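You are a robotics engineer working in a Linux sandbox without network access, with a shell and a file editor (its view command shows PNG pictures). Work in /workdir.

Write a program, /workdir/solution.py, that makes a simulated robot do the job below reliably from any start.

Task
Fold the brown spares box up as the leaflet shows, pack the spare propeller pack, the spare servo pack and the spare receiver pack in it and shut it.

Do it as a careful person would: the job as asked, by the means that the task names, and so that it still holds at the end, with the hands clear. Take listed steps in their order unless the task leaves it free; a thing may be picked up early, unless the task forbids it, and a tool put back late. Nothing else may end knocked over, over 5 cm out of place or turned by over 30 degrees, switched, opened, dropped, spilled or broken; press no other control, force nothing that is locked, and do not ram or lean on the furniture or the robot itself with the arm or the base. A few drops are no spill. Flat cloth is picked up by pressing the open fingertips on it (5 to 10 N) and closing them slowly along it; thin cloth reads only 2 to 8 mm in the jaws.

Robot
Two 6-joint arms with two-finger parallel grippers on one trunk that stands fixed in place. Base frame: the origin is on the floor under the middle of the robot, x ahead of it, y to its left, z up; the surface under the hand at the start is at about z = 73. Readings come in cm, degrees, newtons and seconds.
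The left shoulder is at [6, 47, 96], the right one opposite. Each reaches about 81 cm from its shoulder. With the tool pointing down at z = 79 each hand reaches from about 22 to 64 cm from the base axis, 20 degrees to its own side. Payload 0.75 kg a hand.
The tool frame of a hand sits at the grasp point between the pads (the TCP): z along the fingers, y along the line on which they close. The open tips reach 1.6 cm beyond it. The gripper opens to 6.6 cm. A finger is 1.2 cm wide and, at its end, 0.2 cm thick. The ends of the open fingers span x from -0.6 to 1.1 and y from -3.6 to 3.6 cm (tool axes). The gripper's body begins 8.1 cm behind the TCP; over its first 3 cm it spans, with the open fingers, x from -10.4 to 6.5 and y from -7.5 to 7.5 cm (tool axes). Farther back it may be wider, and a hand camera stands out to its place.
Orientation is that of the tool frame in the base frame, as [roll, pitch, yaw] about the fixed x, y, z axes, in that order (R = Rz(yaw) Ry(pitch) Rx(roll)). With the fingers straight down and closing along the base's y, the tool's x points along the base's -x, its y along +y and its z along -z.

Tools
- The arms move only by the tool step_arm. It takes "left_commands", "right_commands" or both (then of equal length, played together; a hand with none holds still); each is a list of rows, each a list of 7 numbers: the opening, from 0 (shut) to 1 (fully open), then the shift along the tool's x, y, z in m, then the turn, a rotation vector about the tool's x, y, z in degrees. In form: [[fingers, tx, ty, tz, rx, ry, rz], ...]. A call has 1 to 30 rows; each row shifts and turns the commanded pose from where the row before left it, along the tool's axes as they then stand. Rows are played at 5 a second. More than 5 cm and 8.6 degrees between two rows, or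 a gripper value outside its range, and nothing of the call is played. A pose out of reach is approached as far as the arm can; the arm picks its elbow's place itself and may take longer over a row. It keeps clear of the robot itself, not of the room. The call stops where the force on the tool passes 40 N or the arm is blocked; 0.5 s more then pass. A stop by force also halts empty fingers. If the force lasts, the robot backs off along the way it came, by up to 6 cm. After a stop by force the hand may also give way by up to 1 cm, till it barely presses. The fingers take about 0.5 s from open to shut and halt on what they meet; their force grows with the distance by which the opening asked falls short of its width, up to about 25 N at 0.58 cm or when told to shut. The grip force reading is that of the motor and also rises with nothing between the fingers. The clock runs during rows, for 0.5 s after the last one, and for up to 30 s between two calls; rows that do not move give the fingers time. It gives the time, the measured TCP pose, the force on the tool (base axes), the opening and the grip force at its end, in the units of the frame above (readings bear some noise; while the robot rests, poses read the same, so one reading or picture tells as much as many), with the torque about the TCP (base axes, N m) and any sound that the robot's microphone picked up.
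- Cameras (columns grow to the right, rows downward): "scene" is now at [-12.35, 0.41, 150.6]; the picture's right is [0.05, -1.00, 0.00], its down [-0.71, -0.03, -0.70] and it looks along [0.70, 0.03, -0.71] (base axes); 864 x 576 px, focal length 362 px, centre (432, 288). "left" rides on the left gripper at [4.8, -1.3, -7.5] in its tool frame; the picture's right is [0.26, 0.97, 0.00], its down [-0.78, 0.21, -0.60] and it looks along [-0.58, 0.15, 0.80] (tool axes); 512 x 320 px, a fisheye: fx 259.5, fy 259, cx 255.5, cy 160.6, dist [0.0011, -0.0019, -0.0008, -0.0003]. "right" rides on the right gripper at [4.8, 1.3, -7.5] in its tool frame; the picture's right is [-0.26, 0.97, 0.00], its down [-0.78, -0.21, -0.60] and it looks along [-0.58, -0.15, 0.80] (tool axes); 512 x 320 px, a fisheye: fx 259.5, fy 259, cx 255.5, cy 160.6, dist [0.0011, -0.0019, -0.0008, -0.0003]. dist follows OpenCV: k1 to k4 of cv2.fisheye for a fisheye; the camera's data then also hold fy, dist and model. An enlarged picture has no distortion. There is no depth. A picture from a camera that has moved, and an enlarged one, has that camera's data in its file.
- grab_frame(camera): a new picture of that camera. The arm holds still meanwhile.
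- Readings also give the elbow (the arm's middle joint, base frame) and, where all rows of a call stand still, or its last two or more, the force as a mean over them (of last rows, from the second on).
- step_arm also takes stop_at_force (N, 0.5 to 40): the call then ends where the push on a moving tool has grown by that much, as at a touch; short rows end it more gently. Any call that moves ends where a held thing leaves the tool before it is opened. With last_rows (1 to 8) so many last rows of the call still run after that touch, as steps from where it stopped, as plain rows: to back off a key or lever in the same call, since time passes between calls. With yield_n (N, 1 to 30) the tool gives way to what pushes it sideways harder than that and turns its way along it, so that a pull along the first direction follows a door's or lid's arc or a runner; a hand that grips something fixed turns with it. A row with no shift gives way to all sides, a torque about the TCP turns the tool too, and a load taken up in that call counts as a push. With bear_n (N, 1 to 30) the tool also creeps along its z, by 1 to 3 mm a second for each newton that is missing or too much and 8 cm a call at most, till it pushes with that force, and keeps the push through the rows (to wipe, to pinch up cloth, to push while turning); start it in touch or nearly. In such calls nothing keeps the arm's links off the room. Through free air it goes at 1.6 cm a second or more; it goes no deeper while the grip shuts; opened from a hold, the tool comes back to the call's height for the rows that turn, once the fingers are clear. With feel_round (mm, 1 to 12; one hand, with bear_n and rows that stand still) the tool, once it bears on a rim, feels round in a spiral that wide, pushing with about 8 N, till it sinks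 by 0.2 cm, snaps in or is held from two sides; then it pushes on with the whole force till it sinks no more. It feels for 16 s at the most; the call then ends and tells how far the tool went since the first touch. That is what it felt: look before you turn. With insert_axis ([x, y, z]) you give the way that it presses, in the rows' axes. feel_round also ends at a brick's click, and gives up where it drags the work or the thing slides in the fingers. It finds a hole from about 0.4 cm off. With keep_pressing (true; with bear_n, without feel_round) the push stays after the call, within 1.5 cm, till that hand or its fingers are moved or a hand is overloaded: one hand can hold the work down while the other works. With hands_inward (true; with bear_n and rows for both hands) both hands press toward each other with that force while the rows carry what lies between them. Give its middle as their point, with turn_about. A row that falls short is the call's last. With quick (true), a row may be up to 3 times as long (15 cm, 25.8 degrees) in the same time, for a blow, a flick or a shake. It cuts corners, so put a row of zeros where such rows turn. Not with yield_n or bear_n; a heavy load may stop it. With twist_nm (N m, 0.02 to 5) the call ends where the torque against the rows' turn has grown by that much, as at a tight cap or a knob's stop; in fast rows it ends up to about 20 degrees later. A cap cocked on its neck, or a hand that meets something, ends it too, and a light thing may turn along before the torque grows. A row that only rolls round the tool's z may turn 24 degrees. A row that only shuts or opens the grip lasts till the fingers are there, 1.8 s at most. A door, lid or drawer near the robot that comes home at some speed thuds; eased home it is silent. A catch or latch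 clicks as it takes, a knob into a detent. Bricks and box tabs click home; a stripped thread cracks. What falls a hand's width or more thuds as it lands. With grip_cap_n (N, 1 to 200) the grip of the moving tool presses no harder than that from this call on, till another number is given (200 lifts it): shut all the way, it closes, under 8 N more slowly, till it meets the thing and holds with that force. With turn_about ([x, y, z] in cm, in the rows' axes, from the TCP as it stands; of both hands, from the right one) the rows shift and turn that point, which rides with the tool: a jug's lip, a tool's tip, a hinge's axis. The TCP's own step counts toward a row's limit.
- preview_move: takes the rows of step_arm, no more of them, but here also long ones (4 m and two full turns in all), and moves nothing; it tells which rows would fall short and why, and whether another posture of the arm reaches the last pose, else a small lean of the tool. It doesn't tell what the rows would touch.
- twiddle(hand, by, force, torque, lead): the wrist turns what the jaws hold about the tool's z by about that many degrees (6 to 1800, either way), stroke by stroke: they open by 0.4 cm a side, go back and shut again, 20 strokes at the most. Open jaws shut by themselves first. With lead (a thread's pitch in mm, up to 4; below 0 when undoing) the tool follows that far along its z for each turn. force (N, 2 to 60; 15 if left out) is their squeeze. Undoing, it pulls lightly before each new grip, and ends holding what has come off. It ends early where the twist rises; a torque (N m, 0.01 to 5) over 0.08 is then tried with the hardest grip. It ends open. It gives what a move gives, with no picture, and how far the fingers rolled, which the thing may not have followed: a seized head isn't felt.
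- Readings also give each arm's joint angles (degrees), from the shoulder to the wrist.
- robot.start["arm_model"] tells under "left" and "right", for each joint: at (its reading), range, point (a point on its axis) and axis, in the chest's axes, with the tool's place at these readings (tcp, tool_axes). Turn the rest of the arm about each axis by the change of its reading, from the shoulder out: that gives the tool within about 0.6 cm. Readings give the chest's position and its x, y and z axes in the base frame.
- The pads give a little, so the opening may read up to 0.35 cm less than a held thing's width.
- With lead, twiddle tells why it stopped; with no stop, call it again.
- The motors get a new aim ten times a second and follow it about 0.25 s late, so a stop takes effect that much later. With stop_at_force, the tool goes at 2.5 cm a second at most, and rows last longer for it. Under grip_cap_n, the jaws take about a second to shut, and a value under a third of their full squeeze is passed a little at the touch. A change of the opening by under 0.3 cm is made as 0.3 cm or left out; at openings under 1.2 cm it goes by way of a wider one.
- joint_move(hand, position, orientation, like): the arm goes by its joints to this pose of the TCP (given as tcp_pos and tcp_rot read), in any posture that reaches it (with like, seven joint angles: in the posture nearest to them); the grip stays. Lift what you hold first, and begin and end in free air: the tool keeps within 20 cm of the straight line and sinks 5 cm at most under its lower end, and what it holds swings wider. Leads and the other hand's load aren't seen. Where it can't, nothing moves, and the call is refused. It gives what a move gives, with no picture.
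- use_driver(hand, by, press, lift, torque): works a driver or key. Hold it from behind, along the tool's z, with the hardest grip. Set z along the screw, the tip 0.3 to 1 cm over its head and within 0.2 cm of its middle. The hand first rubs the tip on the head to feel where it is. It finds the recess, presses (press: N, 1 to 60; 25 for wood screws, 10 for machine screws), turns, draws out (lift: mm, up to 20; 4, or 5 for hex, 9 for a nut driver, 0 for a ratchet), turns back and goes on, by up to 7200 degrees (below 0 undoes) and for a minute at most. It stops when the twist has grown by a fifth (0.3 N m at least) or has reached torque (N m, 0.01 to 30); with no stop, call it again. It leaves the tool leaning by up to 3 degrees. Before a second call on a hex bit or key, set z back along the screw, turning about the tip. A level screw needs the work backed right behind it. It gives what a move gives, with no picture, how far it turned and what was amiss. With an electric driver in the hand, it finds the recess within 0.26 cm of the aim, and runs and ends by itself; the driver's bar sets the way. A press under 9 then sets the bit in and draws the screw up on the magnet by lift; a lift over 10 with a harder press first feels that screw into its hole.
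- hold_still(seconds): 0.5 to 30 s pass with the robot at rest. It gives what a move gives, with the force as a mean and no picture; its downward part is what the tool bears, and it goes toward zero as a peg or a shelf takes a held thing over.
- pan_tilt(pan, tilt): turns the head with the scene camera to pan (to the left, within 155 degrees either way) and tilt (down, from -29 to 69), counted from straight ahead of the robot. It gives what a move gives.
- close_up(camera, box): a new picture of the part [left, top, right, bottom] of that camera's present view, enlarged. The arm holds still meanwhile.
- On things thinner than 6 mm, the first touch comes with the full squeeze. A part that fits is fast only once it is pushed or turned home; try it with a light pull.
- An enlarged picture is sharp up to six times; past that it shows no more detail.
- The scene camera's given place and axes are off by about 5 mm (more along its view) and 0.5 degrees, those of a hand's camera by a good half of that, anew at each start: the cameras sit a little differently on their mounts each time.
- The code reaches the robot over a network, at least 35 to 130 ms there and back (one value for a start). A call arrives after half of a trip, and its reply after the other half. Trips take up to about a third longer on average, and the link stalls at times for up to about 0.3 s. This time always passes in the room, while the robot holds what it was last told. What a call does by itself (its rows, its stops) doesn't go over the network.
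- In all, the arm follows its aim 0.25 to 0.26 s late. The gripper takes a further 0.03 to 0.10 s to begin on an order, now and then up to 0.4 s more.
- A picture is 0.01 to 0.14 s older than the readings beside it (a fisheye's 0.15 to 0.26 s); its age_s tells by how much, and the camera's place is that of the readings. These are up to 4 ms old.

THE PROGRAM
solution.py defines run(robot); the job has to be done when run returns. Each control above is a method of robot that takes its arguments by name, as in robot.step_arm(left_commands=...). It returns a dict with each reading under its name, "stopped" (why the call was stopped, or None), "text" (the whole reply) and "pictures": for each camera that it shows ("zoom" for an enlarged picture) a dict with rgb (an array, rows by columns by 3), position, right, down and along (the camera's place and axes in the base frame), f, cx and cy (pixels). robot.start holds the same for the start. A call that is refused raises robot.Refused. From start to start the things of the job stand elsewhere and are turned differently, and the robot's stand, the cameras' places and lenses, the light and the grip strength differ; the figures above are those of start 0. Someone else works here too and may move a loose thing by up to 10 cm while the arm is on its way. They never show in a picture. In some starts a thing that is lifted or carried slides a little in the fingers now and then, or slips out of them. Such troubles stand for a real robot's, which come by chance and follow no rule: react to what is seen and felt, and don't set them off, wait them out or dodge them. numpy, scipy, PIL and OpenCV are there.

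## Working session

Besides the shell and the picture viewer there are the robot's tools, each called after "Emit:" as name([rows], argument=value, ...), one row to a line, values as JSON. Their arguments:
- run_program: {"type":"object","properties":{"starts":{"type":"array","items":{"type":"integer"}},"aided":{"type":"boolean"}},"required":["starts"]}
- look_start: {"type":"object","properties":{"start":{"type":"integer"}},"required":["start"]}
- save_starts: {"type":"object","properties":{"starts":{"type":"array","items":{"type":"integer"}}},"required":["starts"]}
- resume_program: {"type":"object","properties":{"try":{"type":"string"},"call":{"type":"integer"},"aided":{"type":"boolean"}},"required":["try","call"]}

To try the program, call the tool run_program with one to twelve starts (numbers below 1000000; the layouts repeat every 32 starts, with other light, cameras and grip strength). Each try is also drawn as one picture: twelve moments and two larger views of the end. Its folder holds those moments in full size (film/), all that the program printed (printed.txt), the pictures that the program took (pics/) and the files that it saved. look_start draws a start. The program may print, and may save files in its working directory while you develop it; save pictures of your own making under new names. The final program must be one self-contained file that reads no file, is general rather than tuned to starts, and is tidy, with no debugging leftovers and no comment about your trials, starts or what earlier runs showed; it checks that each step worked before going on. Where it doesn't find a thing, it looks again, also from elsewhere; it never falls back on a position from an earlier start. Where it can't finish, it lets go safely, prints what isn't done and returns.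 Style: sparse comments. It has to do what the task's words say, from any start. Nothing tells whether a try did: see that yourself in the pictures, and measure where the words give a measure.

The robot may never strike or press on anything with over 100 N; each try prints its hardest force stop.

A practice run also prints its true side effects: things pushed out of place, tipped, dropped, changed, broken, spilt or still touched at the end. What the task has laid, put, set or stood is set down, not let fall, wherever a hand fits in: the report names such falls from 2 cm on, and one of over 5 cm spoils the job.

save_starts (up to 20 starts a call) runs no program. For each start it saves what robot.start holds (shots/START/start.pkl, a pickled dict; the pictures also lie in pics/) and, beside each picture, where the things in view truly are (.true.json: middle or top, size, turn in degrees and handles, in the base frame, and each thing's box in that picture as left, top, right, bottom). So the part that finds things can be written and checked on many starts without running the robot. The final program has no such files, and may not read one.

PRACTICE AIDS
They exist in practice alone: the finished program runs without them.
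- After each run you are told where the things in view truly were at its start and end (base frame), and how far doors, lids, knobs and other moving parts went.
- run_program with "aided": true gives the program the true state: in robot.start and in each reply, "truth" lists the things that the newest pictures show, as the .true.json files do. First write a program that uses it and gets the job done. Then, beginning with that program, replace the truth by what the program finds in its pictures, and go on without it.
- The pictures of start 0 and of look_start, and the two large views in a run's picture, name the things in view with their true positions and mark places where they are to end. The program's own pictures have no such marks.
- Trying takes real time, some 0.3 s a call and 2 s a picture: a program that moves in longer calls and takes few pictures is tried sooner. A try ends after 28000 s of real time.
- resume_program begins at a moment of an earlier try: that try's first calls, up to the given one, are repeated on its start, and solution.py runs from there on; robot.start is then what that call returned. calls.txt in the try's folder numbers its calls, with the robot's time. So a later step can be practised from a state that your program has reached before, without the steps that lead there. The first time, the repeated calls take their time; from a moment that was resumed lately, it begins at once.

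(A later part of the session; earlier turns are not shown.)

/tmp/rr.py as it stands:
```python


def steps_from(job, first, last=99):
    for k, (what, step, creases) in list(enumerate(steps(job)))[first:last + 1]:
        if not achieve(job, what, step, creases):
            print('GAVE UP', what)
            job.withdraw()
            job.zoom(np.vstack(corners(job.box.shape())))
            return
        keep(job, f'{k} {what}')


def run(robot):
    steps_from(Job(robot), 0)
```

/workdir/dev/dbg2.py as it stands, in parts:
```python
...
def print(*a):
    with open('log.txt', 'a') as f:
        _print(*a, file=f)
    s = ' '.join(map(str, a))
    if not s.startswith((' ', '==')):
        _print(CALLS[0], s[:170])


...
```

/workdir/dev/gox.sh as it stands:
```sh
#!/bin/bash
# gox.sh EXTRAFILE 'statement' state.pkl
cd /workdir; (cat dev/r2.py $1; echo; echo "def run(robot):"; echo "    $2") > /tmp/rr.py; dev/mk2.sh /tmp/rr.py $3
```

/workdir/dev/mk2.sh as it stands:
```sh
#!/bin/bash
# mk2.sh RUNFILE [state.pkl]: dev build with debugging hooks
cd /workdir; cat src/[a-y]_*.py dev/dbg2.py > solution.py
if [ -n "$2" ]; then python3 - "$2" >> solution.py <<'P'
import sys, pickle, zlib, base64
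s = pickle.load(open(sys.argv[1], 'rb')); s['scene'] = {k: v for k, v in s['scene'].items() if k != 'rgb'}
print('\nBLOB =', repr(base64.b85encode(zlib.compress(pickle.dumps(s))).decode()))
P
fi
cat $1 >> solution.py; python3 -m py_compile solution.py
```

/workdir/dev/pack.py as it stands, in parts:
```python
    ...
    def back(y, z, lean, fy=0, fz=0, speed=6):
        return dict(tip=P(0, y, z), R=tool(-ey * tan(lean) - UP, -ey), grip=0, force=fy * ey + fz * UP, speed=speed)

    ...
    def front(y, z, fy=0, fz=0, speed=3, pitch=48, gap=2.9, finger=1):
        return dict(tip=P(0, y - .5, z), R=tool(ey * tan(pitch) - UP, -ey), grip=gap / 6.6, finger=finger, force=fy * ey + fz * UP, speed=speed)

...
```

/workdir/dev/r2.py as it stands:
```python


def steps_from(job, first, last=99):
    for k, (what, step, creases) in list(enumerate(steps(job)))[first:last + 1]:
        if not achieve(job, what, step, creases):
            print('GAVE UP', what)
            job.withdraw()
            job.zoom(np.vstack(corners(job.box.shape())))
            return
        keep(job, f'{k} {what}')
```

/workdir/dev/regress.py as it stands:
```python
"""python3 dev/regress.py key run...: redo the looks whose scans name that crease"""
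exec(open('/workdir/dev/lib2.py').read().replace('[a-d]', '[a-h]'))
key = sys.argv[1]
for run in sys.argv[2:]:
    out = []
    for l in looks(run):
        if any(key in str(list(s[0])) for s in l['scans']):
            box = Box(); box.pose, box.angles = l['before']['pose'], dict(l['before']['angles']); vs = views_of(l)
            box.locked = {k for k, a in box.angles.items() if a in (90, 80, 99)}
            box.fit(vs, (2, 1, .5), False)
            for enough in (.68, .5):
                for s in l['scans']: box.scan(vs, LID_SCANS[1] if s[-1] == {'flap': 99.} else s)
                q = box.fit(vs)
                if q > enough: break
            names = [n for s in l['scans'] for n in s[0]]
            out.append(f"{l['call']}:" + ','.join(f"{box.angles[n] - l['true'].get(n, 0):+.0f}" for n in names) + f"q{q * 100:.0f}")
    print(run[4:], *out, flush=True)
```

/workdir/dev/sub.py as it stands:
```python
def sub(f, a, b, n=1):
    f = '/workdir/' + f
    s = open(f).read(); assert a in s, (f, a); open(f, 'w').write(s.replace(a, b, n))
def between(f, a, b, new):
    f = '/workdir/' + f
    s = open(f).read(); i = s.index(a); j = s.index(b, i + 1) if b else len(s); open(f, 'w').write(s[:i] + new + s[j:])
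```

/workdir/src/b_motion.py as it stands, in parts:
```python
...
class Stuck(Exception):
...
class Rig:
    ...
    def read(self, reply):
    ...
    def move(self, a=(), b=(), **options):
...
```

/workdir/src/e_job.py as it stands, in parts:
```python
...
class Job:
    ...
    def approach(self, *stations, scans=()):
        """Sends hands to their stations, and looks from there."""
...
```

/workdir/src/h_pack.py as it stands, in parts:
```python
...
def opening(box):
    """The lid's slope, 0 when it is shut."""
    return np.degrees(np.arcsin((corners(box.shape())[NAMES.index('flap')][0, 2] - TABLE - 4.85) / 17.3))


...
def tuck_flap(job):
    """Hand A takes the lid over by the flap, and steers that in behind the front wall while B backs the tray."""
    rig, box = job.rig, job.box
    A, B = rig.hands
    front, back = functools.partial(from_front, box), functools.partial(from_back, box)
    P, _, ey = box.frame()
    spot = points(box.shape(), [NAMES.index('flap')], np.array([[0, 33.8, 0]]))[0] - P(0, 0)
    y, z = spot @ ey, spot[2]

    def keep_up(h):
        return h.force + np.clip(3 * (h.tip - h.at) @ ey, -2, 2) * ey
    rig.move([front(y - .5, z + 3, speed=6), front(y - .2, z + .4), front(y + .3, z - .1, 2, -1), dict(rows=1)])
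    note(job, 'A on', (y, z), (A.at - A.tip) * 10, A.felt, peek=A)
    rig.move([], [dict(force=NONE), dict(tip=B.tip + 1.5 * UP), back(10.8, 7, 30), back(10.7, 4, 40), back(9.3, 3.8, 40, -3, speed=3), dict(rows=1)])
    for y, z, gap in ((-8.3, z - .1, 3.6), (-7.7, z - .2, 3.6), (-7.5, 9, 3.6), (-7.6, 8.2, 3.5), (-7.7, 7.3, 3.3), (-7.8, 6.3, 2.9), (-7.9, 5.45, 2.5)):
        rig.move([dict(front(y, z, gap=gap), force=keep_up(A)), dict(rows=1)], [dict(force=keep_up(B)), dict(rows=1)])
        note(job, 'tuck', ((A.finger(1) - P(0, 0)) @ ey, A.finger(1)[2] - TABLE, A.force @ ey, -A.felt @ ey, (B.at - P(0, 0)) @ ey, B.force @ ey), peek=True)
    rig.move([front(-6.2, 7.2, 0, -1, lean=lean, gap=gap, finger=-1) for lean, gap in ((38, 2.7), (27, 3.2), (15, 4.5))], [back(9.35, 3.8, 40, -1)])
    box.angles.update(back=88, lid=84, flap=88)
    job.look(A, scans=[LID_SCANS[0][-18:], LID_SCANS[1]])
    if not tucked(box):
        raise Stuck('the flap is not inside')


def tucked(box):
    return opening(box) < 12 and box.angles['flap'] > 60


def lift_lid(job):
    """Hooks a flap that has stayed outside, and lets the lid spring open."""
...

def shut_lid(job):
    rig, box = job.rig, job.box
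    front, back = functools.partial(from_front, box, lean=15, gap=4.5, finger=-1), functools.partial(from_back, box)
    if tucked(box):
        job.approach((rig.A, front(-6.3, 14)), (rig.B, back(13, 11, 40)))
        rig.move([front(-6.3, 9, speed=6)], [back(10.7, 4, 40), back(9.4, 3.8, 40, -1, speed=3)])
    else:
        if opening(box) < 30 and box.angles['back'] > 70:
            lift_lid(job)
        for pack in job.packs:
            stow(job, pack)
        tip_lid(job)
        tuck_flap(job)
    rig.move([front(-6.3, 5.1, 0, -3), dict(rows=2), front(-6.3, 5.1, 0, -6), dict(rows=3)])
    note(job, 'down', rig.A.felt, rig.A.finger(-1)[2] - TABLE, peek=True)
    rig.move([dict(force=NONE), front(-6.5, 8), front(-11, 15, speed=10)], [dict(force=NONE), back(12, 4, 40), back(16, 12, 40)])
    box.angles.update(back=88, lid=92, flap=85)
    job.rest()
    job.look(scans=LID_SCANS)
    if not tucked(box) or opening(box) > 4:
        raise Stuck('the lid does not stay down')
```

```bash
cd /workdir && python3 - <<'P'
exec(open('/workdir/dev/sub.py').read())
s=open('src/h_pack.py').read()
a=s.index('def tucked(box):'); b=s.index('def shut_lid(job):')
s=s[:a]+s[b:]
s=s.replace("""    if not tucked(box):
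        raise Stuck('the flap is not inside')
""","""    if opening(box) > 12 or box.angles['flap'] < 60:
        raise Stuck('the flap is not inside')
""")
s=s.replace("""    if tucked(box):
        job.approach((rig.A, front(-6.3, 14)), (rig.B, back(13, 11, 40)))
        rig.move([front(-6.3, 9, speed=6)], [back(10.7, 4, 40), back(9.4, 3.8, 40, -1, speed=3)])
    else:
        if opening(box) < 30 and box.angles['back'] > 70:
            lift_lid(job)
        for pack""","""    if opening(box) < 20 and box.angles['back'] > 70:
        job.approach((rig.A, front(-6.3, 15)), (rig.B, back(13, 11, 40)))
        rig.move([front(-6.3, 11, speed=6)], [back(10.7, 4, 40), back(9.4, 3.8, 40, -1, speed=3)])
    else:
        for pack""")
s=s.replace("""    if not tucked(box) or opening(box) > 4:
""","""    if opening(box) > 4 or box.angles['back'] < 70:
""")
open('src/h_pack.py','w').write(s)
P
cat > dev/x_fault.py <<'P'


FAULTS = {}


def once(name, wrong):
    right = globals()[name]

    def step(*a):
        key = (name, *a[1:])
        if key not in FAULTS:
            FAULTS[key] = 1
            return wrong(right, *a)
        return right(*a)
    globals()[name] = step


def fail(right, job):
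    raise Stuck('injected')


once('fold_wing', lambda right, job, s: right(job, s, 135 if s > 0 else 145))
once('fold_flap', lambda right, job: right(job, 75))
once('tuck_flap', fail)
P
dev/gox.sh dev/x_fault.py 'steps_from(resume(robot, BLOB), 11)' runs/089_start52/state_374.pkl
```

```text
(no output)
```

Emit:
resume_program(try="089_start52", call=374, aided=true)

```text
start 52: the program ran to its end; ended at 1043 s after 202 calls; force stops 0; side effects: none; picture: runs/091_start52/film.png
truly, at the start (base frame, cm): brown spares box middle [44.9, 5.1, 73.1], turned 166.0 degrees; spare propeller pack middle [50.8, -37.9, 73.9], turned -56.0 degrees; brown spares box inside top [44.9, 4.9, 73.3], turned 166.0 degrees; spare servo pack middle [36.5, 27.6, 74.0], turned 153.0 degrees; spare receiver pack middle [64.6, 22.2, 74.0], turned 151.0 degrees; brown spares box right front ear middle [37.1, 19.1, 73.1], turned to -0.0 degrees (shut 90.0, open 0.0); brown spares box front wall middle [47.7, 16.2, 73.1], turned to -0.0 degrees (shut 90.0, open 0.0); brown spares box wall top middle [48.4, 18.9, 73.1], turned to -0.0 degrees (shut 90.0, open 0.0); brown spares box inner wall middle [49.0, 21.4, 73.1], turned to 0.0 degrees (shut 90.0, open 0.0); brown spares box right side middle [34.2, 7.7, 73.1], turned to 0.0 degrees (shut 90.0, open 0.0); brown spares box left front ear middle [58.4, 13.8, 73.1], turned to -0.0 degrees (shut 90.0, open 0.0); brown spares box right lid wing middle [29.7, -14.7, 73.1], turned to 0.0 degrees (shut 90.0, open 0.0); brown spares box left side middle [55.6, 2.4, 73.1], turned to 0.0 degrees (shut 90.0, open 0.0); brown spares box lid middle [39.5, -16.8, 73.1], turned to 0.0 degrees (shut 90.0, open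 0.0); brown spares box right back ear middle [31.5, -3.4, 73.1], turned to 0.0 degrees (shut 90.0, open 0.0); brown spares box back wall middle [42.2, -6.1, 73.1], turned to -0.0 degrees (shut 90.0, open 0.0)
truly, at the end (base frame, cm): brown spares box middle [36.7, 3.8, 73.1], turned 173.0 degrees; brown spares box inside top [36.7, 3.6, 73.3], turned 173.0 degrees; brown spares box right front ear middle [32.1, 13.3, 75.5], turned to 89.6 degrees (shut 90.0, open 0.0); brown spares box wall top middle [37.8, 12.6, 77.9], turned to 85.4 degrees (shut 90.0, open 0.0); brown spares box front wall middle [37.8, 12.9, 75.5], turned to 89.4 degrees (shut 90.0, open 0.0); brown spares box inner wall middle [37.7, 12.2, 75.6], turned to 93.7 degrees (shut 90.0, open 0.0); brown spares box lid flap middle [37.7, 11.8, 75.3], turned to 87.5 degrees (shut 90.0, open 0.0)
truly, parts that move: brown spares box right front ear turns from 90 (shut) to 0 (open) degrees: -0 at the start, -33.2 to 159 on the way, 89.6 at the end; brown spares box front wall turns from 90 (shut) to 0 (open) degrees: -0 at the start, -0 to 90.6 on the way, 89.4 at the end; brown spares box wall top turns from 90 (shut) to 0 (open) degrees: -0 at the start, -0.1 to 90.8 on the way, 85.4 at the end; brown spares box inner wall turns from 90 (shut) to 0 (open) degrees: 0 at the start, -0.1 to 100.8 on the way, 93.7 at the end; brown spares box right side turns from 90 (shut) to 0 (open) degrees: 0 at the start, 0 to 148.4 on the way, 89.9 at the end; brown spares box left front ear turns from 90 (shut) to 0 (open) degrees: -0 at the start, -39.6 to 159.6 on the way, 89.6 at the end; brown spares box right lid wing turns from 90 (shut) to 0 (open) degrees: 0 at the start, -0.2 to 156.4 on the way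, 93.6 at the end; brown spares box left side turns from 90 (shut) to 0 (open) degrees: 0 at the start, 0 to 150 on the way, 90.2 at the end
386 fold in the right wing: the wing springs back
427 fold the flap: the flap springs back
516 shut the lid: injected
```

```bash
cd /workdir && cut -c1-170 runs/091_start52/log.txt | grep -v "find \|grip \| set "
```

```text
 376 look 37.9,3.1,180 e[0.1 -0 -0.1] q0.80 rs=90 ls=90 rfe=90 lfe=90 fw=90 top=88 iw=93(-2) rbe=91 lbe=90
 380 wing 0.17 [-2.4 -4.2 -0.3] 
 382 turned 0.20 [2.4 2.6 2.6] lid=9 rw=133
 386 look 37.9,3.0,180 e[0.1 -0.1 -0.1] q0.79 bw=33 lid=7(-7) rw=79(-2) flap=-1(-2)
fold in the right wing: the wing springs back
 391 look 37.9,3.1,180 e[0.1 -0 0.1] q0.82 lid=0 rw=79 lw=0
 398 look 38.0,3.2,180 e[0.2 -0 -0.1] q0.75 flap=-1
 399 wing 0.17 [-0.6 -1.1 1.1] 
 401 turned 0.20 [3.8 2.9 4.4] lid=4 rw=156 flap=-60
 405 look 37.9,3.3,179 e[0.1 -0.1 -0.1] q0.79 bw=33(+2) lid=4(-6) rw=94 flap=-34(+2)
== 11 fold in the right wing @405
 407 look 37.0,3.2,173 e[0.1 0 -0.2] q0.90 
 410 look 37.0,3.2,173 e[0.1 0 -0] q0.84 lid=0(-2)
 411 wing 0.17 [-3.7 -2.6 0.2] 
 413 turned 0.20 [-1.9 -0.9 1.1] lid=10 lw=144
 418 look 37.0,3.1,173 e[0.1 0 -0.2] q0.91 bw=33 lw=87 flap=-34(+3)
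== 12 fold in the left wing @418
 424 flap 0.20 [-2.5 -2.1 0] flap=73
 427 look 37.0,3.2,173 e[0.1 0 -0.2] q0.83 bw=33 flap=39(+3)
fold the flap: the flap springs back
 434 look 37.0,3.2,173 e[0.1 0 -0.2] q0.93 flap=39(+3)
 444 flap 0.20 [-3.6 -4.2 0.5] flap=100
 447 look 37.1,3.2,173 e[0.1 0 0] q0.82 bw=32 flap=52(+2)
== 13 fold the flap @447
== 14 pack the servo pack @466
== 15 pack the receiver pack @487
== 16 pack the propeller pack @502
 516 look 37.1,3.1,173 e[0.1 0 -0] q0.84 bw=91 lid=69 flap=52(-2)
 516 opening 20.23 [-2.9 -5 3.5] 
shut the lid: injected
 526 look 37.4,7.1,173 e[0.1 0.1 -0.4] q0.89 bw=59(-11) lid=37 rw=94(+2) flap=52(+3)
 529 look 37.4,7.1,173 e[0.1 0.1 -0.5] q0.86 rbe=91(-5)
 532 look 36.8,3.5,172 e[0.1 0 0.2] q0.86 rbe=91 bw=47
 543 look 36.8,3.5,172 e[0.1 0 0.2] q0.62 rw=94
 549 look 36.7,3.3,172 e[0.1 -0 -0.1] q0.86 bw=88 lid=71 flap=52
 549 opening 20.38 [-3.9 -4.8 2.9] 
 551 A on [-9.3 9.6] [-1.8 0.4 -0.6] [-3 3 3.1] flap=58
 554 tuck [-8.5 9.4 1.7 4.9 9.3 -3] flap=79
 556 tuck [-8 9.5 2.4 6.5 9.3 -2.9] flap=92
 558 tuck [-7.7 9 3.3 6.1 9.2 -2.8] flap=102
 560 tuck [-7.6 8.4 3.8 2.6 9.2 -2.6] flap=106
 562 tuck [-7.6 7.5 3.6 2.8 9.2 -2.4] lid=72 flap=110
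 564 tuck [-7.6 6.5 3.1 3.2 9.2 -2.3] lid=78 flap=115
  >>565 stopped in row 3 (left hand): the held thing left the tool; the commanded pose is now the measured one
 567 tuck [-7.7 5.5 2.7 0.8 9.2 -2] lid=81 flap=122
 570 look 36.8,3.8,173 e[0.1 0.1 -0.3] q0.93 bw=89 lid=83 flap=94(-17)
 572 down [1 -1.3 2.5] 4.32 lid=93 flap=88
 576 look 36.8,3.8,173 e[0.1 0 -0.2] q0.87 bw=90 lid=93(-3) flap=88(-9)
== 17 shut the lid @576
```

View /workdir/runs/091_start52/film.png

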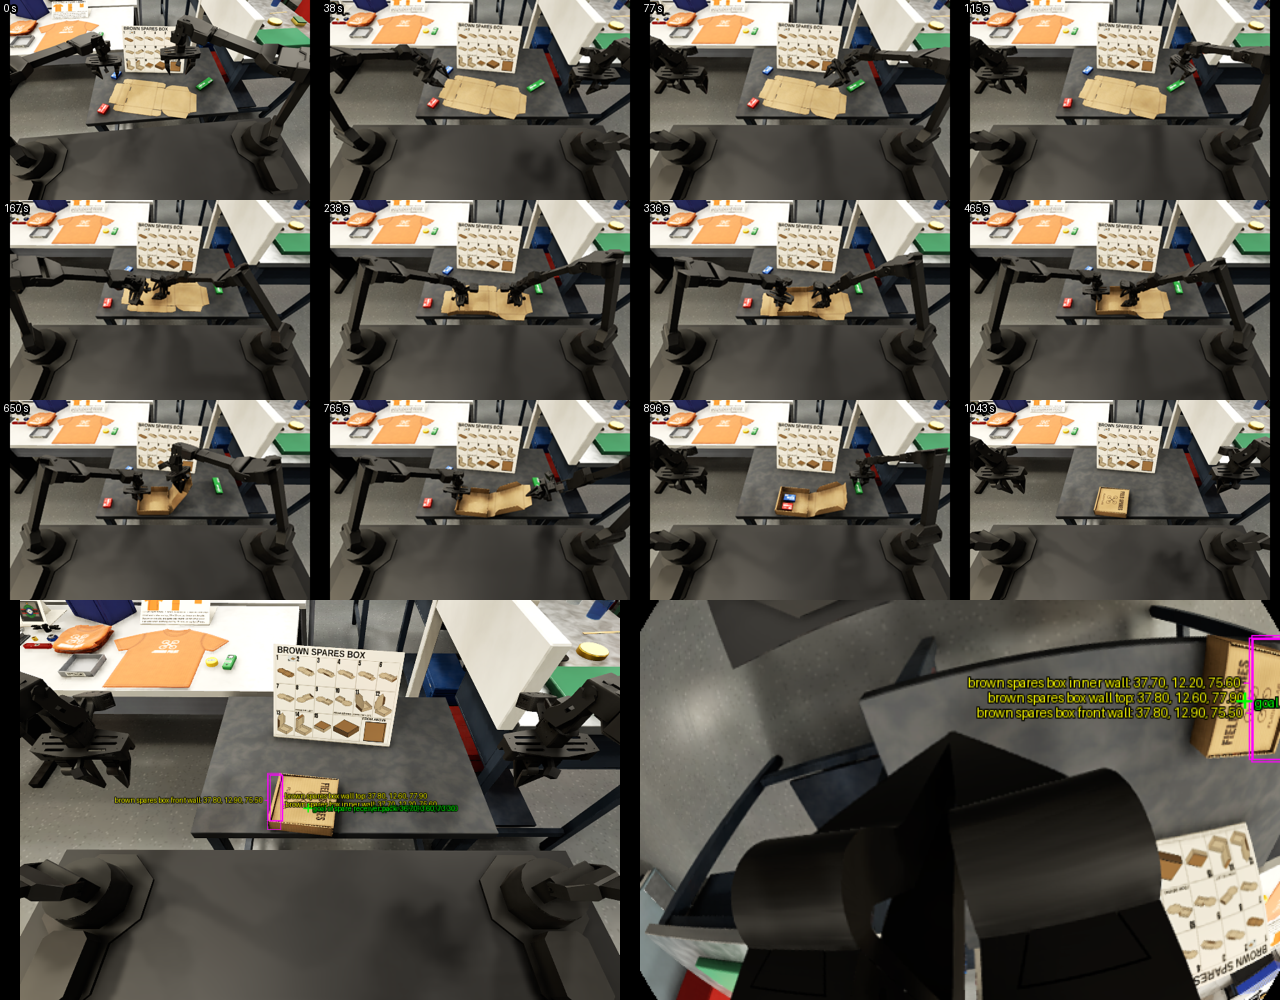

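```bash
cd /workdir && cat src/a_kin.py src/c_blank.py src/d_see.py; python3 -c "import pyflakes" ; python3 -c "import pylint"
```

```text
import contextlib
import functools
import itertools
import re

import cv2
import numpy as np
from scipy.spatial.transform import Rotation as Rot

UPPER, FORE, HAND, BEND = 30.585, 30.0, 19.97, np.radians(11.23)
TOOL = np.array([[0, 0, 1.], [0, 1, 0], [-1, 0, 0]])
LIMITS = np.radians([[-175, 175], [-104, 70], [2, 178], [-175, 175], [-105, 126], [-175, 175]])


def rx(a):
    c, s = np.cos(a), np.sin(a)
    return np.array([[1, 0, 0], [0, c, -s], [0, s, c]])


def ry(a):
    c, s = np.cos(a), np.sin(a)
    return np.array([[c, 0, s], [0, 1, 0], [-s, 0, c]])


def rz(a):
    c, s = np.cos(a), np.sin(a)
    return np.array([[c, -s, 0], [s, c, 0], [0, 0, 1]])


def wrap(a):
    return (a + np.pi) % (2 * np.pi) - np.pi


class Chain:
    def __init__(self, shoulder):
        self.s = np.array(shoulder, float)

    def fk(self, q, jac=False):
        A = rz(q[0])
        elbow = self.s + A @ ry(q[1] + BEND) @ [0, 0, UPPER]
        B = A @ ry(q[1] + q[2] - np.pi / 2)
        wrist = elbow + B[:, 0] * FORE
        C = B @ rx(q[3])
        D = C @ ry(q[4])
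        p = wrist + D[:, 0] * HAND
        R = D @ rx(q[5]) @ TOOL
        if not jac:
            return p, R
        axes = np.array([[0, 0, 1], A[:, 1], A[:, 1], B[:, 0], C[:, 1], D[:, 0]])
        pts = np.array([self.s, self.s, elbow, wrist, wrist, wrist])
        return p, R, np.vstack([np.cross(axes, p - pts).T, axes.T])

    def ik(self, p, R, near=None):
        w = p - R[:, 2] * HAND - self.s
        d = np.linalg.norm(w)
        if d > UPPER + FORE - 0.02:
            return None
        q0 = np.arctan2(w[1], w[0])
        up = np.arctan2(w[2], np.hypot(w[0], w[1]))
        a = np.arccos((UPPER ** 2 + d * d - FORE ** 2) / (2 * UPPER * d))
        b = np.arccos((FORE ** 2 + d * d - UPPER ** 2) / (2 * FORE * d))
        q1 = np.pi / 2 - up - a - BEND
        q2 = b - up - q1 + np.pi / 2
        M = (rz(q0) @ ry(b - up)).T @ R @ TOOL.T
        q4 = np.arccos(np.clip(M[0, 0], -1, 1))
        q3, q5 = np.arctan2(M[1, 0], -M[2, 0]), np.arctan2(M[0, 1], M[0, 2])
        q = np.array([q0, q1, q2, q3, q4, q5])
        if near is not None:
            f = np.array([q0, q1, q2, wrap(q3 + np.pi), -q4, wrap(q5 + np.pi)])
            if np.abs(f - near).sum() < np.abs(q - near).sum():
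                return f
        return q


TABLE, CARD = 73.0, 0.3


def blank_panels():
    """name: (parent, a point of the crease, its axis, outline), in the flat blank's axes: x to the right, y to the lid."""
    X, Y = np.eye(3)[:2]

    def both(*half):
        return [*half, *((-x, y) for x, y in half[::-1])]
    panels = {
        'base': (None, None, None, both((8.65, -9.15), (8.65, 9.15))),
        'front': ('base', (0, -9.15), -X, both((8.8, -13.85), (8.8, -9.15))),
        'top': ('front', (0, -13.85), -X, both((8.5, -14.55), (8.5, -13.85))),
        'inner': ('top', (0, -14.55), -X, both((3.15, -19.15), (3.3, -19.45), (6.3, -19.45), (6.45, -19.15), (8.1, -19.15), (8.4, -14.55))),
        'back': ('base', (0, 9.15), X, both((8.65, 9.15), (8.65, 13.85))),
        'lid': ('back', (0, 13.85), X, both((8.25, 13.85), (8.25, 31.15))),
        'flap': ('lid', (0, 31.15), X, both((7.7, 31.15), (6.55, 34.9)))}
    for s in (1, -1):
        for name, parent, point, axis, outline in (
                ('side', 'base', (8.65, 0), -s * Y, [(8.65, -8.85), (13.4, -8.85), (13.4, 8.8), (8.65, 8.8)]),
                ('front ear', ('side', s), (0, -8.85), -X, [(8.9, -14.92), (12.1, -14.92), (13.15, -12.9), (13.15, -8.85), (8.9, -8.85)]),
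                ('back ear', ('side', s), (0, 8.8), X, [(9, 8.8), (13.17, 8.8), (13.17, 12.25), (12.15, 14.15), (9, 14.15)]),
                ('wing', 'lid', (8.25, 0), -s * Y, [(8.25, 14.45), (9.05, 14.6), (9.85, 15.15), (10.95, 16.45), (12.1, 18.6), (12.1, 28.9), (8.25, 30.3)])):
            panels[name, s] = (parent, (point[0] * s, point[1]), axis, [(x * s, y) for x, y in outline[::s]])
    return panels


def rim_samples(step=.55):
    rows = []
    for k, outline in enumerate(OUTLINES):
        for a, b in zip(outline, np.roll(outline, -1, 0)):
            length, t = np.linalg.norm(b - a), unit(b - a)
            n = round(length / step) if length > .5 else 0
            rows += [(k, *(a + (b - a) * (i + .5) / n), CARD / 2, *t, 0, t[1], -t[0], 0, 0, 0, 1) for i in range(n)]
    rows = np.array(rows)
    return rows[:, 0].astype(int), rows[:, 1:].reshape(-1, 4, 3)


PANELS = blank_panels()
NAMES = list(PANELS)
OUTLINES = [np.array(panel[3], float) for panel in PANELS.values()]
RIM_PANEL, RIM = rim_samples()  # for each sample: point, tangent, outward normal, face normal


def shape_of(pose, angles):
    """Each panel's turn and shift, for the base at pose (x, y, yaw) and the creases at these angles."""
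    placed = {'base': (rz(np.radians(pose[2])), np.array([pose[0], pose[1], TABLE]))}
    for name in NAMES[1:]:
        parent, point, axis, _ = PANELS[name]
        R, t = placed[parent]
        S, c = (rx(np.radians(angles.get(name, 0)) * axis[0]) if axis[0] else ry(np.radians(angles.get(name, 0)) * axis[1])), np.array([*point, CARD / 2])
        placed[name] = (R @ S, t + R @ (c - S @ c))
    return [np.array(part) for part in zip(*placed.values())]


def points(shape, panel, local):
    return np.einsum('nij,nj->ni', shape[0][panel], local) + shape[1][panel]


def corners(shape):
    return [np.c_[outline, np.full(len(outline), CARD / 2)] @ R.T + t for outline, R, t in zip(OUTLINES, *shape)]


def inside(outline, xy):
    (xa, ya), (xb, yb) = outline.T[..., None], np.roll(outline, -1, 0).T[..., None]
    x, y = xy.T
    return (((ya > y) != (yb > y)) & (x < xa + (y - ya) * (xb - xa) / (yb - ya + 1e-12))).sum(0) % 2 == 1


def cast(shape, eye, X):
    """How far beyond X each ray from the eye first meets card."""
    far = np.linalg.norm(X - eye, axis=1)
    depth = np.full(len(X), np.inf)
    for outline, R, t in zip(OUTLINES, *shape):
        o, d = (eye - t) @ R, (X - eye) @ R / far[:, None]
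        for z in (0, CARD / 2, CARD):
            s = (z - o[2]) / (d[:, 2] + 1e-12)
            xy = o[:2] + d[:, :2] * s[:, None]
            near = np.flatnonzero((s > 0) & (s < depth) & (xy > outline.min(0)).all(1) & (xy < outline.max(0)).all(1))
            near = near[inside(outline, xy[near])]
            depth[near] = s[near]
    return depth - far


def block(*spans):
    return np.stack(np.meshgrid(*spans), -1).reshape(-1, 3).astype(float)


def arm_parts(h, fingers_only=False):
    """Convex parts of an arm as it stands."""
    levels = [block((x0, x1), (0, y), [z]) for z, x0, x1, y in ((1.6, -.3, .8, .25), (-1.5, -1.4, 1.8, 1.3), (-4.6, -2.6, 3.1, 2.7), (-7.3, -2.6, 3.1, 2.7))]
    parts = [(np.vstack(levels[k:k + 2]) + [0, h.gap / 2, 0]) * [1, s, 1] for k in range(3) for s in (1, -1)]
    if not fingers_only:
        parts += [block((-4.3, 2.3), (-7.5, 7.5), (-7.3, -11)), block((-11, 1.5), (-2.5, 2.5), (-9.5, -14)),
                  block((2, 6.5), (-2.6, 2.6), (-6.4, -10)), block((-3, 3), (-3, 3), (-11, -23))]
    parts = [h.at + (part - TIP) @ h.facing.T for part in parts]
    if not fingers_only:
        forearm = rz(h.now[0]) @ ry(h.now[1] + h.now[2] - np.pi / 2)
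        parts.append(h.at - h.facing[:, 2] * (HAND + TIP[2]) + block((-FORE - 3, 0), (-4, 4), (-4, 4)) @ forearm.T)
    return parts


class View:
    def __init__(self, rig, picture, hand=None):
        self.rgb = rgb = picture['rgb'].astype(np.float32)
        self.size, grey = np.array(rgb.shape[1::-1]), rgb.mean(2)
        self.yellow = cv2.GaussianBlur(rgb[..., :2].min(2) - rgb[..., 2], (0, 0), .8)
        self.card = self.yellow + cv2.GaussianBlur(grey, (0, 0), .8) / 4
        self.light = cv2.GaussianBlur(np.log(grey + 12), (0, 0), .8)
        self.f = np.array([picture['f'], picture.get('fy', picture['f'])])
        self.c, self.dist = np.array([picture['cx'], picture['cy']]), picture.get('dist')
        axes = Rot.from_matrix(np.c_[picture['right'], picture['down'], picture['along']]).as_matrix()
        self.read = rig.flip @ picture['position'], rig.flip @ axes
        self.hand, self.q = hand, hand and hand.now
        self.place(hand.fix if hand else rig.head)
        self.hidden = np.zeros(grey.shape, np.uint8)
        for h in rig.hands:
            for part in arm_parts(h, h is hand):
                if h is hand or ((part - self.p) @ self.R[:, 2]).max() > 0:
                    hull = cv2.convexHull(np.clip(self.project(part), -3000, 3000).astype(np.int32))
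                    cv2.polylines(cv2.fillConvexPoly(self.hidden, hull, 1), [hull], True, 1, 12)

    def place(self, fix):
        p, R = self.hand.corrected(self.q, *self.read, fix) if self.hand else self.read
        self.p, self.R = p + R @ fix[:3], R @ Rot.from_rotvec(fix[3:6], degrees=True).as_matrix()

    def project(self, X):
        v = (X - self.p) @ self.R
        if self.dist is None:
            return v[..., :2] / np.maximum(v[..., 2:], 1e-3) * self.f + self.c
        r = np.linalg.norm(v[..., :2], axis=-1, keepdims=True) + 1e-9
        t = np.arctan2(r, v[..., 2:])
        t = t * (1 + sum(k * np.minimum(t, 1.5) ** (2 * i + 2) for i, k in enumerate(self.dist)))
        return v[..., :2] / r * t * self.f + self.c

    def ground(self, uv, z):
        """Where the ray through a pixel comes down to height z."""
        m = (uv - self.c) / self.f
        r = np.linalg.norm(m) + 1e-9
        ray = self.R @ ([*m, 1] if self.dist is None else [*m / r * np.sin(r), np.cos(r)])
        return self.p + ray * (z - self.p[2]) / ray[2] if ray[2] < -.1 else None

    def sample(self, image, uv):
        flat = uv.reshape(len(uv), -1, 2).astype(np.float32)
        values = cv2.remap(image, flat[..., 0], flat[..., 1], cv2.INTER_LINEAR, borderMode=cv2.BORDER_REPLICATE)
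        return values.reshape(uv.shape[:-1] + image.shape[2:])

    def shows(self, uv):
        k = np.clip(uv, 0, self.size - 1).astype(int)
        return ((uv > 3) & (uv < self.size - 4)).all(-1) & (self.hidden[k[..., 1], k[..., 0]] == 0)


class Edges:
    """Finds the card's rim in a view, within reach (cm) of where the shape puts it.

    Against the table it shows as a step in colour, against other card as the dashed line of the cut flutes."""

    def __init__(self, shape, view, reach, panels=None):
        i = np.arange(len(RIM)) if panels is None else np.flatnonzero(np.isin(RIM_PANEL, panels))
        X = points(shape, RIM_PANEL[i], RIM[i, 0])
        i, X = (part[view.shows(view.project(X))] for part in (i, X))
        T, N, F = np.einsum('nij,nkj->kni', shape[0][RIM_PANEL[i]], RIM[i, 1:])
        ray = (X - view.p) / np.linalg.norm(X - view.p, axis=1)[:, None]
        cut = -(N * ray).sum(1)
        face = np.sign(cut * (F * ray).sum(1))[:, None]
        out = np.cross(T, ray)
        out *= np.sign((out * (N + face * F)).sum(1))[:, None] / np.linalg.norm(out, axis=1)[:, None]
        depth = cast(shape, view.p, np.vstack([X + face * F * CARD / 2 + out * d for d in (.03, .2, .45)])).reshape(3, -1)
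        dashed = np.isfinite(depth[1])
        local = RIM[i, 0] + face * ~dashed[:, None] * UP * CARD / 2
        X = points(shape, RIM_PANEL[i], local)
        uv = view.project(X)
        t = (view.project(X + .1 * T) - uv) * 10
        n = t[:, ::-1] * [1, -1] / np.linalg.norm(t, axis=1)[:, None]
        scale = ((view.project(X + .1 * out) - uv) * n).sum(1) * 10
        n, scale = n * np.sign(scale)[:, None], np.abs(scale)
        keep = (depth[:2] > .25).all(0) & np.where(dashed, cut * CARD * scale > 2, np.isinf(depth[2]))
        i, local, uv, t, n, scale, dashed = (part[keep] for part in (i, local, uv, t, n, scale, dashed))
        step = n * np.maximum(reach * scale / 8, .5)[:, None]
        offset, found = self.search(view, uv, step, t, dashed) if len(i) else (np.zeros(0), np.zeros(0, bool))
        goal = uv + step * offset[:, None]
        self.view, self.expected, self.seen = view, RIM_PANEL[i], found & view.shows(goal)
        self.panel, self.local, self.goal, self.normal = (part[self.seen] for part in (RIM_PANEL[i], local, goal, n / scale[:, None]))
        self.uv, self.dashed, self.index = uv, dashed, i

    @staticmethod
    def search(view, uv, step, t, dashed):
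        k = np.arange(-11, 12)
        patch = uv[:, None, None] + step[:, None, None] * k[:, None, None] + t[:, None, None] * np.linspace(-.4, .4, 9)[:, None]
        card, rough = view.sample(view.card, patch).max(2), view.sample(view.light, patch).std(2)
        drop = (card[:, :-4] + card[:, 1:-3] - card[:, 3:-1] - card[:, 4:]) / 2
        ridge = (rough[:, 1:-3] + rough[:, 2:-2] + rough[:, 3:-1]) / 3 - rough.min(1)[:, None]
        strength, k = np.where(dashed[:, None], ridge / .12, drop / 11), k[2:-2]
        best = (strength * (1 - .4 * (k / 9) ** 2))[:, 1:-1].argmax(1) + 1
        a, b, c = (strength[np.arange(len(uv)), best + j] for j in (-1, 0, 1))
        return k[best] + np.clip((a - c) / (2 * np.minimum(a - 2 * b + c, -1e-3)), -1, 1), (b > 1) & (b > .95 * np.maximum(a, c))

    def errors(self, shape):
        return ((self.view.project(points(shape, self.panel, self.local)) - self.goal) * self.normal).sum(1)


def solve(residual, x, spread, rounds=4):
    """Gauss-Newton with a robust loss, and a prior of that spread around zero."""
    for _ in range(rounds):
        r = residual(x)
        J = np.array([residual(x + d) - r for d in np.diag(spread * 1e-3)]).T * 1e3
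        w = 1 / (1 + r * r)
        x = x - np.linalg.solve(J.T @ (J * w[:, None]) + np.eye(len(x)), J.T @ (w * r) + x / spread) * spread
    return x


CELL = .5
GRID = np.stack([*np.meshgrid(np.arange(10, 85, CELL), np.arange(-65, 65, CELL), indexing='ij')], -1)


def from_above(view, image):
    uv = view.project(np.dstack([GRID, np.full(GRID.shape[:2], TABLE)]))
    return view.sample(image, uv), view.shows(uv)


def fill(canvas, xy, origin):
    return cv2.fillPoly(canvas, [np.round((xy[:, :2] - origin)[:, ::-1] / CELL * 8).astype(np.int32)], 1, shift=3)


def span(name, low, high):
    return [{name: angle} for angle in np.arange(low, high + .1, 1. if name in ('back', 'lid') else 3.)]


class Box:
    def __init__(self):
        self.pose, self.angles = np.array([42., 0, 180]), dict.fromkeys(NAMES[1:], 0.)
        self.locked, self.found = set(), []

    def frame(self):
        R, c = rz(np.radians(self.pose[2])), np.array([*self.pose[:2], TABLE])
        return (lambda x, y, z=0: c + R @ [x, y, z]), R[:, 0], R[:, 1]

    def shape(self):
        return shape_of(self.pose, self.angles)

    def sweep(self, view, options=({},), turn=180):
        """Tries the silhouette all over the table, turned by up to so much and with each set of crease angles."""
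        yellow, shown = from_above(view, view.yellow)
        desk = (abs(GRID - [44, 0]) < [20, 38]).all(2)
        votes = np.where(shown, np.where(yellow > np.percentile(yellow[desk], 20) + 22, 1, -.6), -.2).astype(np.float32)
        best, centre, angles = -np.inf, self.pose[:2], self.angles
        for yaw, option in itertools.product(self.pose[2] + np.arange(-turn, turn, 3), options):
            stamp = np.zeros((181, 181), np.float32)
            for X in corners(shape_of([*centre, yaw], {**angles, **option})):
                fill(stamp, view.p + (X - view.p) * (view.p[2] - TABLE) / (view.p[2] - X[:, 2:]), centre - 90 * CELL)
            _, score, _, (col, row) = cv2.minMaxLoc(cv2.filter2D(votes, -1, stamp, borderType=cv2.BORDER_CONSTANT), desk.astype(np.uint8))
            if score > best:
                best, self.pose, self.angles = score, np.array([*GRID[row, col], yaw]), {**angles, **option}

    def scan(self, views, options):
        """Of these sets of crease angles, takes the one that the views bear out best."""
        moved = set(options[0])
        for name in NAMES:
            moved |= {name} if PANELS[name][0] in moved else set()
        moved = [NAMES.index(name) for name in moved]

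        def score(option):
            shape = shape_of(self.pose, {**self.angles, **option})
            found = [Edges(shape, view, .3, moved) for view in views]
            change = max(abs(angle - self.angles[name]) for name, angle in option.items())
            return sum(np.exp(-(e.errors(shape) / .25) ** 2).sum() - .3 * len(e.seen) for e in found) - change / 30
        self.angles.update(max(options, key=score))

    def fit(self, views, reaches=(.6, .4, .25), creases=True):
        """Fits the pose and the bent creases, and tells what share of the rim lies where it should."""
        free = [name for name, angle in self.angles.items() if angle and creases and name not in self.locked]
        pose, angles = self.pose, np.array([self.angles[name] for name in free])
        x, spread = np.zeros(3 + len(free)), np.array([1, 1, 3] + [3.] * len(free))

        def shape(x):
            return shape_of(pose + x[:3], {**self.angles, **dict(zip(free, angles + x[3:]))})

        def residual(x):
            trial = shape(x)
            return np.concatenate([e.errors(trial) for e in found]) / (reach / 3)
        for reach in reaches:
            found = [Edges(shape(x), view, reach) for view in views]
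            x = solve(residual, x, spread, 3)
        self.pose = pose + x[:3]
        self.angles.update(zip(free, angles + x[3:]))
        self.found = found
        return (np.abs(residual(x)) < 2).sum() / max(40, sum(len(e.seen) for e in found))


def register(shape, view):
    """The rim in a hand's picture whose camera may be several degrees off, or None."""
    x = view.hand.fix[:6]

    def residual(x):
        view.place(np.r_[x, view.hand.fix[6:]])
        return edges.errors(shape) / (reach / 4)
    for reach in (3, 2.5, 1.5, .8, .4, .25, .25):
        view.place(np.r_[x, view.hand.fix[6:]])
        edges = Edges(shape, view, reach)
        x = solve(residual, x, np.array([1.5, 1.5, 1.5, 4, 4, 4]), 3)
    good = (np.abs(residual(x)) < 2).sum()
    return edges if good > max(50, .65 * len(edges.seen)) else None


def adjust(rig, box, found):
    """Fits the joint offsets, the cameras' mounts and the blank's pose to the rim as all the pictures show it."""
    pose, (A, B) = box.pose, rig.hands

    def residual(x):
        shape, fixes = shape_of(pose + x[:3], {}), {None: x[3:9], A: x[9:24], B: x[24:]}
        for e in found:
            e.view.place(fixes[e.view.hand])
        return np.concatenate([e.errors(shape) for e in found]) / width
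    x = np.r_[0, 0, 0, rig.head, A.fix, B.fix]
    spread = np.r_[1, 1, 2, .6, .6, 1.5, [.6] * 3, ([.25] * 6 + [1.5] * 3 + [4] * 3 + [.25] * 3) * 2]
    for width in (.6, .2):
        x = solve(residual, x, spread)
    box.pose, rig.head, A.fix, B.fix = pose + x[:3], x[3:9], x[9:24], x[24:]
    return np.median(np.abs(residual(x))) * width


class Pack:
    def __init__(self, name, size, channel):
        self.name, self.size, self.channel, self.pose = name, np.array(size), channel, None

    def axes(self, pose=None):
        x, y, yaw = self.pose if pose is None else pose
        return np.array([x, y, TABLE]), rz(np.radians(yaw))

    def corners(self, pose=None):
        c, R = self.axes(pose)
        return c + (block((-.5, .5), (-.5, .5), (0, 1)) * self.size) @ R.T

    def find(self, view):
        """Fits the pack, or only its top as it shows over a wall, to each patch of its colour."""
        rgb = cv2.GaussianBlur(view.rgb, (0, 0), .6)
        r, g, b = rgb.transpose(2, 0, 1)
        excess = (.7 * r - np.maximum(g, b), .85 * g - np.maximum(r, b), .75 * b - np.maximum(r, .75 * g))[self.channel]
        mask = (excess > 12) & (view.hidden == 0)
        _, labels, stats, middles = cv2.connectedComponentsWithStats(cv2.dilate(mask.astype(np.uint8), np.ones((5, 5))))
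        turns = np.arange(24) * np.pi / 12
        ways, best = np.array([np.cos(turns), np.sin(turns)]), (.25, None)
        for k, part in itertools.product(np.argsort(-stats[1:, 4])[:8] + 1, (slice(None), slice(1, None, 2))):
            centre = view.ground(middles[k], TABLE + 1.5)
            if centre is None or not (15 < centre[0] < 80 and abs(centre[1]) < 62):
                continue
            scale = view.f[0] / np.linalg.norm(centre - view.p)
            pixels = np.argwhere(mask & (labels == k))[:, ::-1]
            if not .3 < len(pixels) / scale ** 2 / self.size[:2].prod() < 2:
                continue
            support = (pixels @ ways).max(0)

            def misfit(x, yaw):
                gaps = ((view.project(self.corners(x + [*centre[:2], yaw])[part]) @ ways).max(0) - support) / scale
                return gaps - np.clip(gaps.mean(), -.25, .15)
            for yaw in sorted(range(0, 180, 15), key=lambda yaw: np.abs(misfit(NONE, yaw)).sum())[:3]:
                x = solve(lambda x: misfit(x, yaw) / .3, NONE, np.array([3, 3, 30.]), 6)
                best = min(best, (np.abs(misfit(x, yaw)).mean(), x + [*centre[:2], yaw]), key=lambda fit: fit[0])
        self.misfit = best[0]
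        if best[1] is not None:
            self.pose = best[1]
        return best[1] is not None


class Table:
    """Where the top ends and where the leaflet stands."""

    def __init__(self, view, spots):
        rgb, shown = from_above(view, view.rgb)
        card = from_above(view, view.yellow)[0] > 22
        light, plain = np.log(rgb + 12), shown & (cv2.dilate(card.astype(np.uint8), np.ones((7, 7))) == 0)
        x, y = GRID[:, 0, 0], GRID[0, :, 1]

        def first_step(light, plain, places, known):
            steps = np.ma.array(light[3:] - light[:-3], mask=~(plain[3:] & plain[:-3])[..., None].repeat(3, 2))
            edge = np.linalg.norm(np.ma.median(steps, 1).filled(0), axis=1)
            beyond = (places[1:-2] > known) & (places[1:-2] < known + 25) & (edge > .04)
            return places[1:-2][beyond & (edge > .4 * edge[beyond].max())].min() if beyond.any() else known + 2
        rows = (x > 30) & (x < 60)
        self.left, self.right = (s * first_step(light[rows].swapaxes(0, 1), plain[rows].T, s * y, (s * spots[:, 1]).max() + 1) for s in (1, -1))
        across = (y < self.left) & (y > self.right)
        self.near = -first_step(light[:, across], plain[:, across], -x, 1 - spots[:, 0].min())
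        self.top = (x > self.near)[:, None] & across
        grey = rgb.mean(2)
        white = (grey > .6 * np.median(grey[card]) + .4 * np.median(grey[rows][:, across])) & ~card & shown & self.top & (x > 52)[:, None]
        _, labels, stats, _ = cv2.connectedComponentsWithStats(cv2.morphologyEx(white.astype(np.uint8), cv2.MORPH_OPEN, np.ones((3, 3))))
        self.leaflet = np.isin(labels, 1 + np.flatnonzero(stats[1:, 4] > 120))Traceback (most recent call last):
  File "<string>", line 1, in <module>
    import pyflakes
ModuleNotFoundError: No module named 'pyflakes'
Traceback (most recent call last):
  File "<string>", line 1, in <module>
    import pylint
ModuleNotFoundError: No module named 'pylint'
```

```bash
cd /workdir && python3 - <<'P'
import glob,re
for f in sorted(glob.glob('runs/08[2-9]_start*/log.txt')):
    last={}; moved=set(); out=[]
    for l in open(f):
        m=re.match(r' (\d+) grip (\w+)',l)
        if m: moved.add(m[2])
        m=re.match(r' (\d+) find (\w+) (\w+) (\w+) true ([-\d.]+),([-\d.]+)',l)
        if m:
            p=(float(m[5]),float(m[6]))
            if m[2] in last and m[2] not in moved and abs(p[0]-last[m[2]][0])+abs(p[1]-last[m[2]][1])>1.5: out.append((m[1],m[2],m[3],last[m[2]],p))
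            last[m[2]]=p; moved.discard(m[2])
    if out: print(f[5:17],out)
P
grep -l "has moved\|lost from sight" runs/0[78]*/log.txt; grep -n "expected" src/*.py dev/lib2.py dev/regress.py | cut -c1-80
```

```text
084_start0/l [('435', 'receiver', 'head', (63.4, 33.6), (56.6, 34.8))]
084_start18/ [('428', 'receiver', 'head', (61.5, 33.8), (56.0, 34.6))]
084_start6/l [('398', 'servo', 'head', (66.7, 30.4), (64.7, 30.8)), ('405', 'servo', 'head', (64.7, 30.8), (62.2, 31.3)), ('411', 'servo', 'head', (62.2, 31.3), (60.2, 31.6))]
089_start52/ [('437', 'receiver', 'head', (64.6, 22.2), (52.3, 24.9))]
089_start56/ [('426', 'servo', 'head', (65.1, 17.8), (56.8, 19.5)), ('431', 'servo', 'head', (56.8, 19.5), (52.5, 20.8))]
089_start59/ [('447', 'propeller', 'head', (60.5, -24.8), (52.6, -26.5))]
089_start61/ [('97', 'receiver', 'head', (63.0, 24.8), (53.8, 26.2))]
src/d_see.py:100:        self.view, self.expected, self.seen = view, RIM_PANEL[i
```

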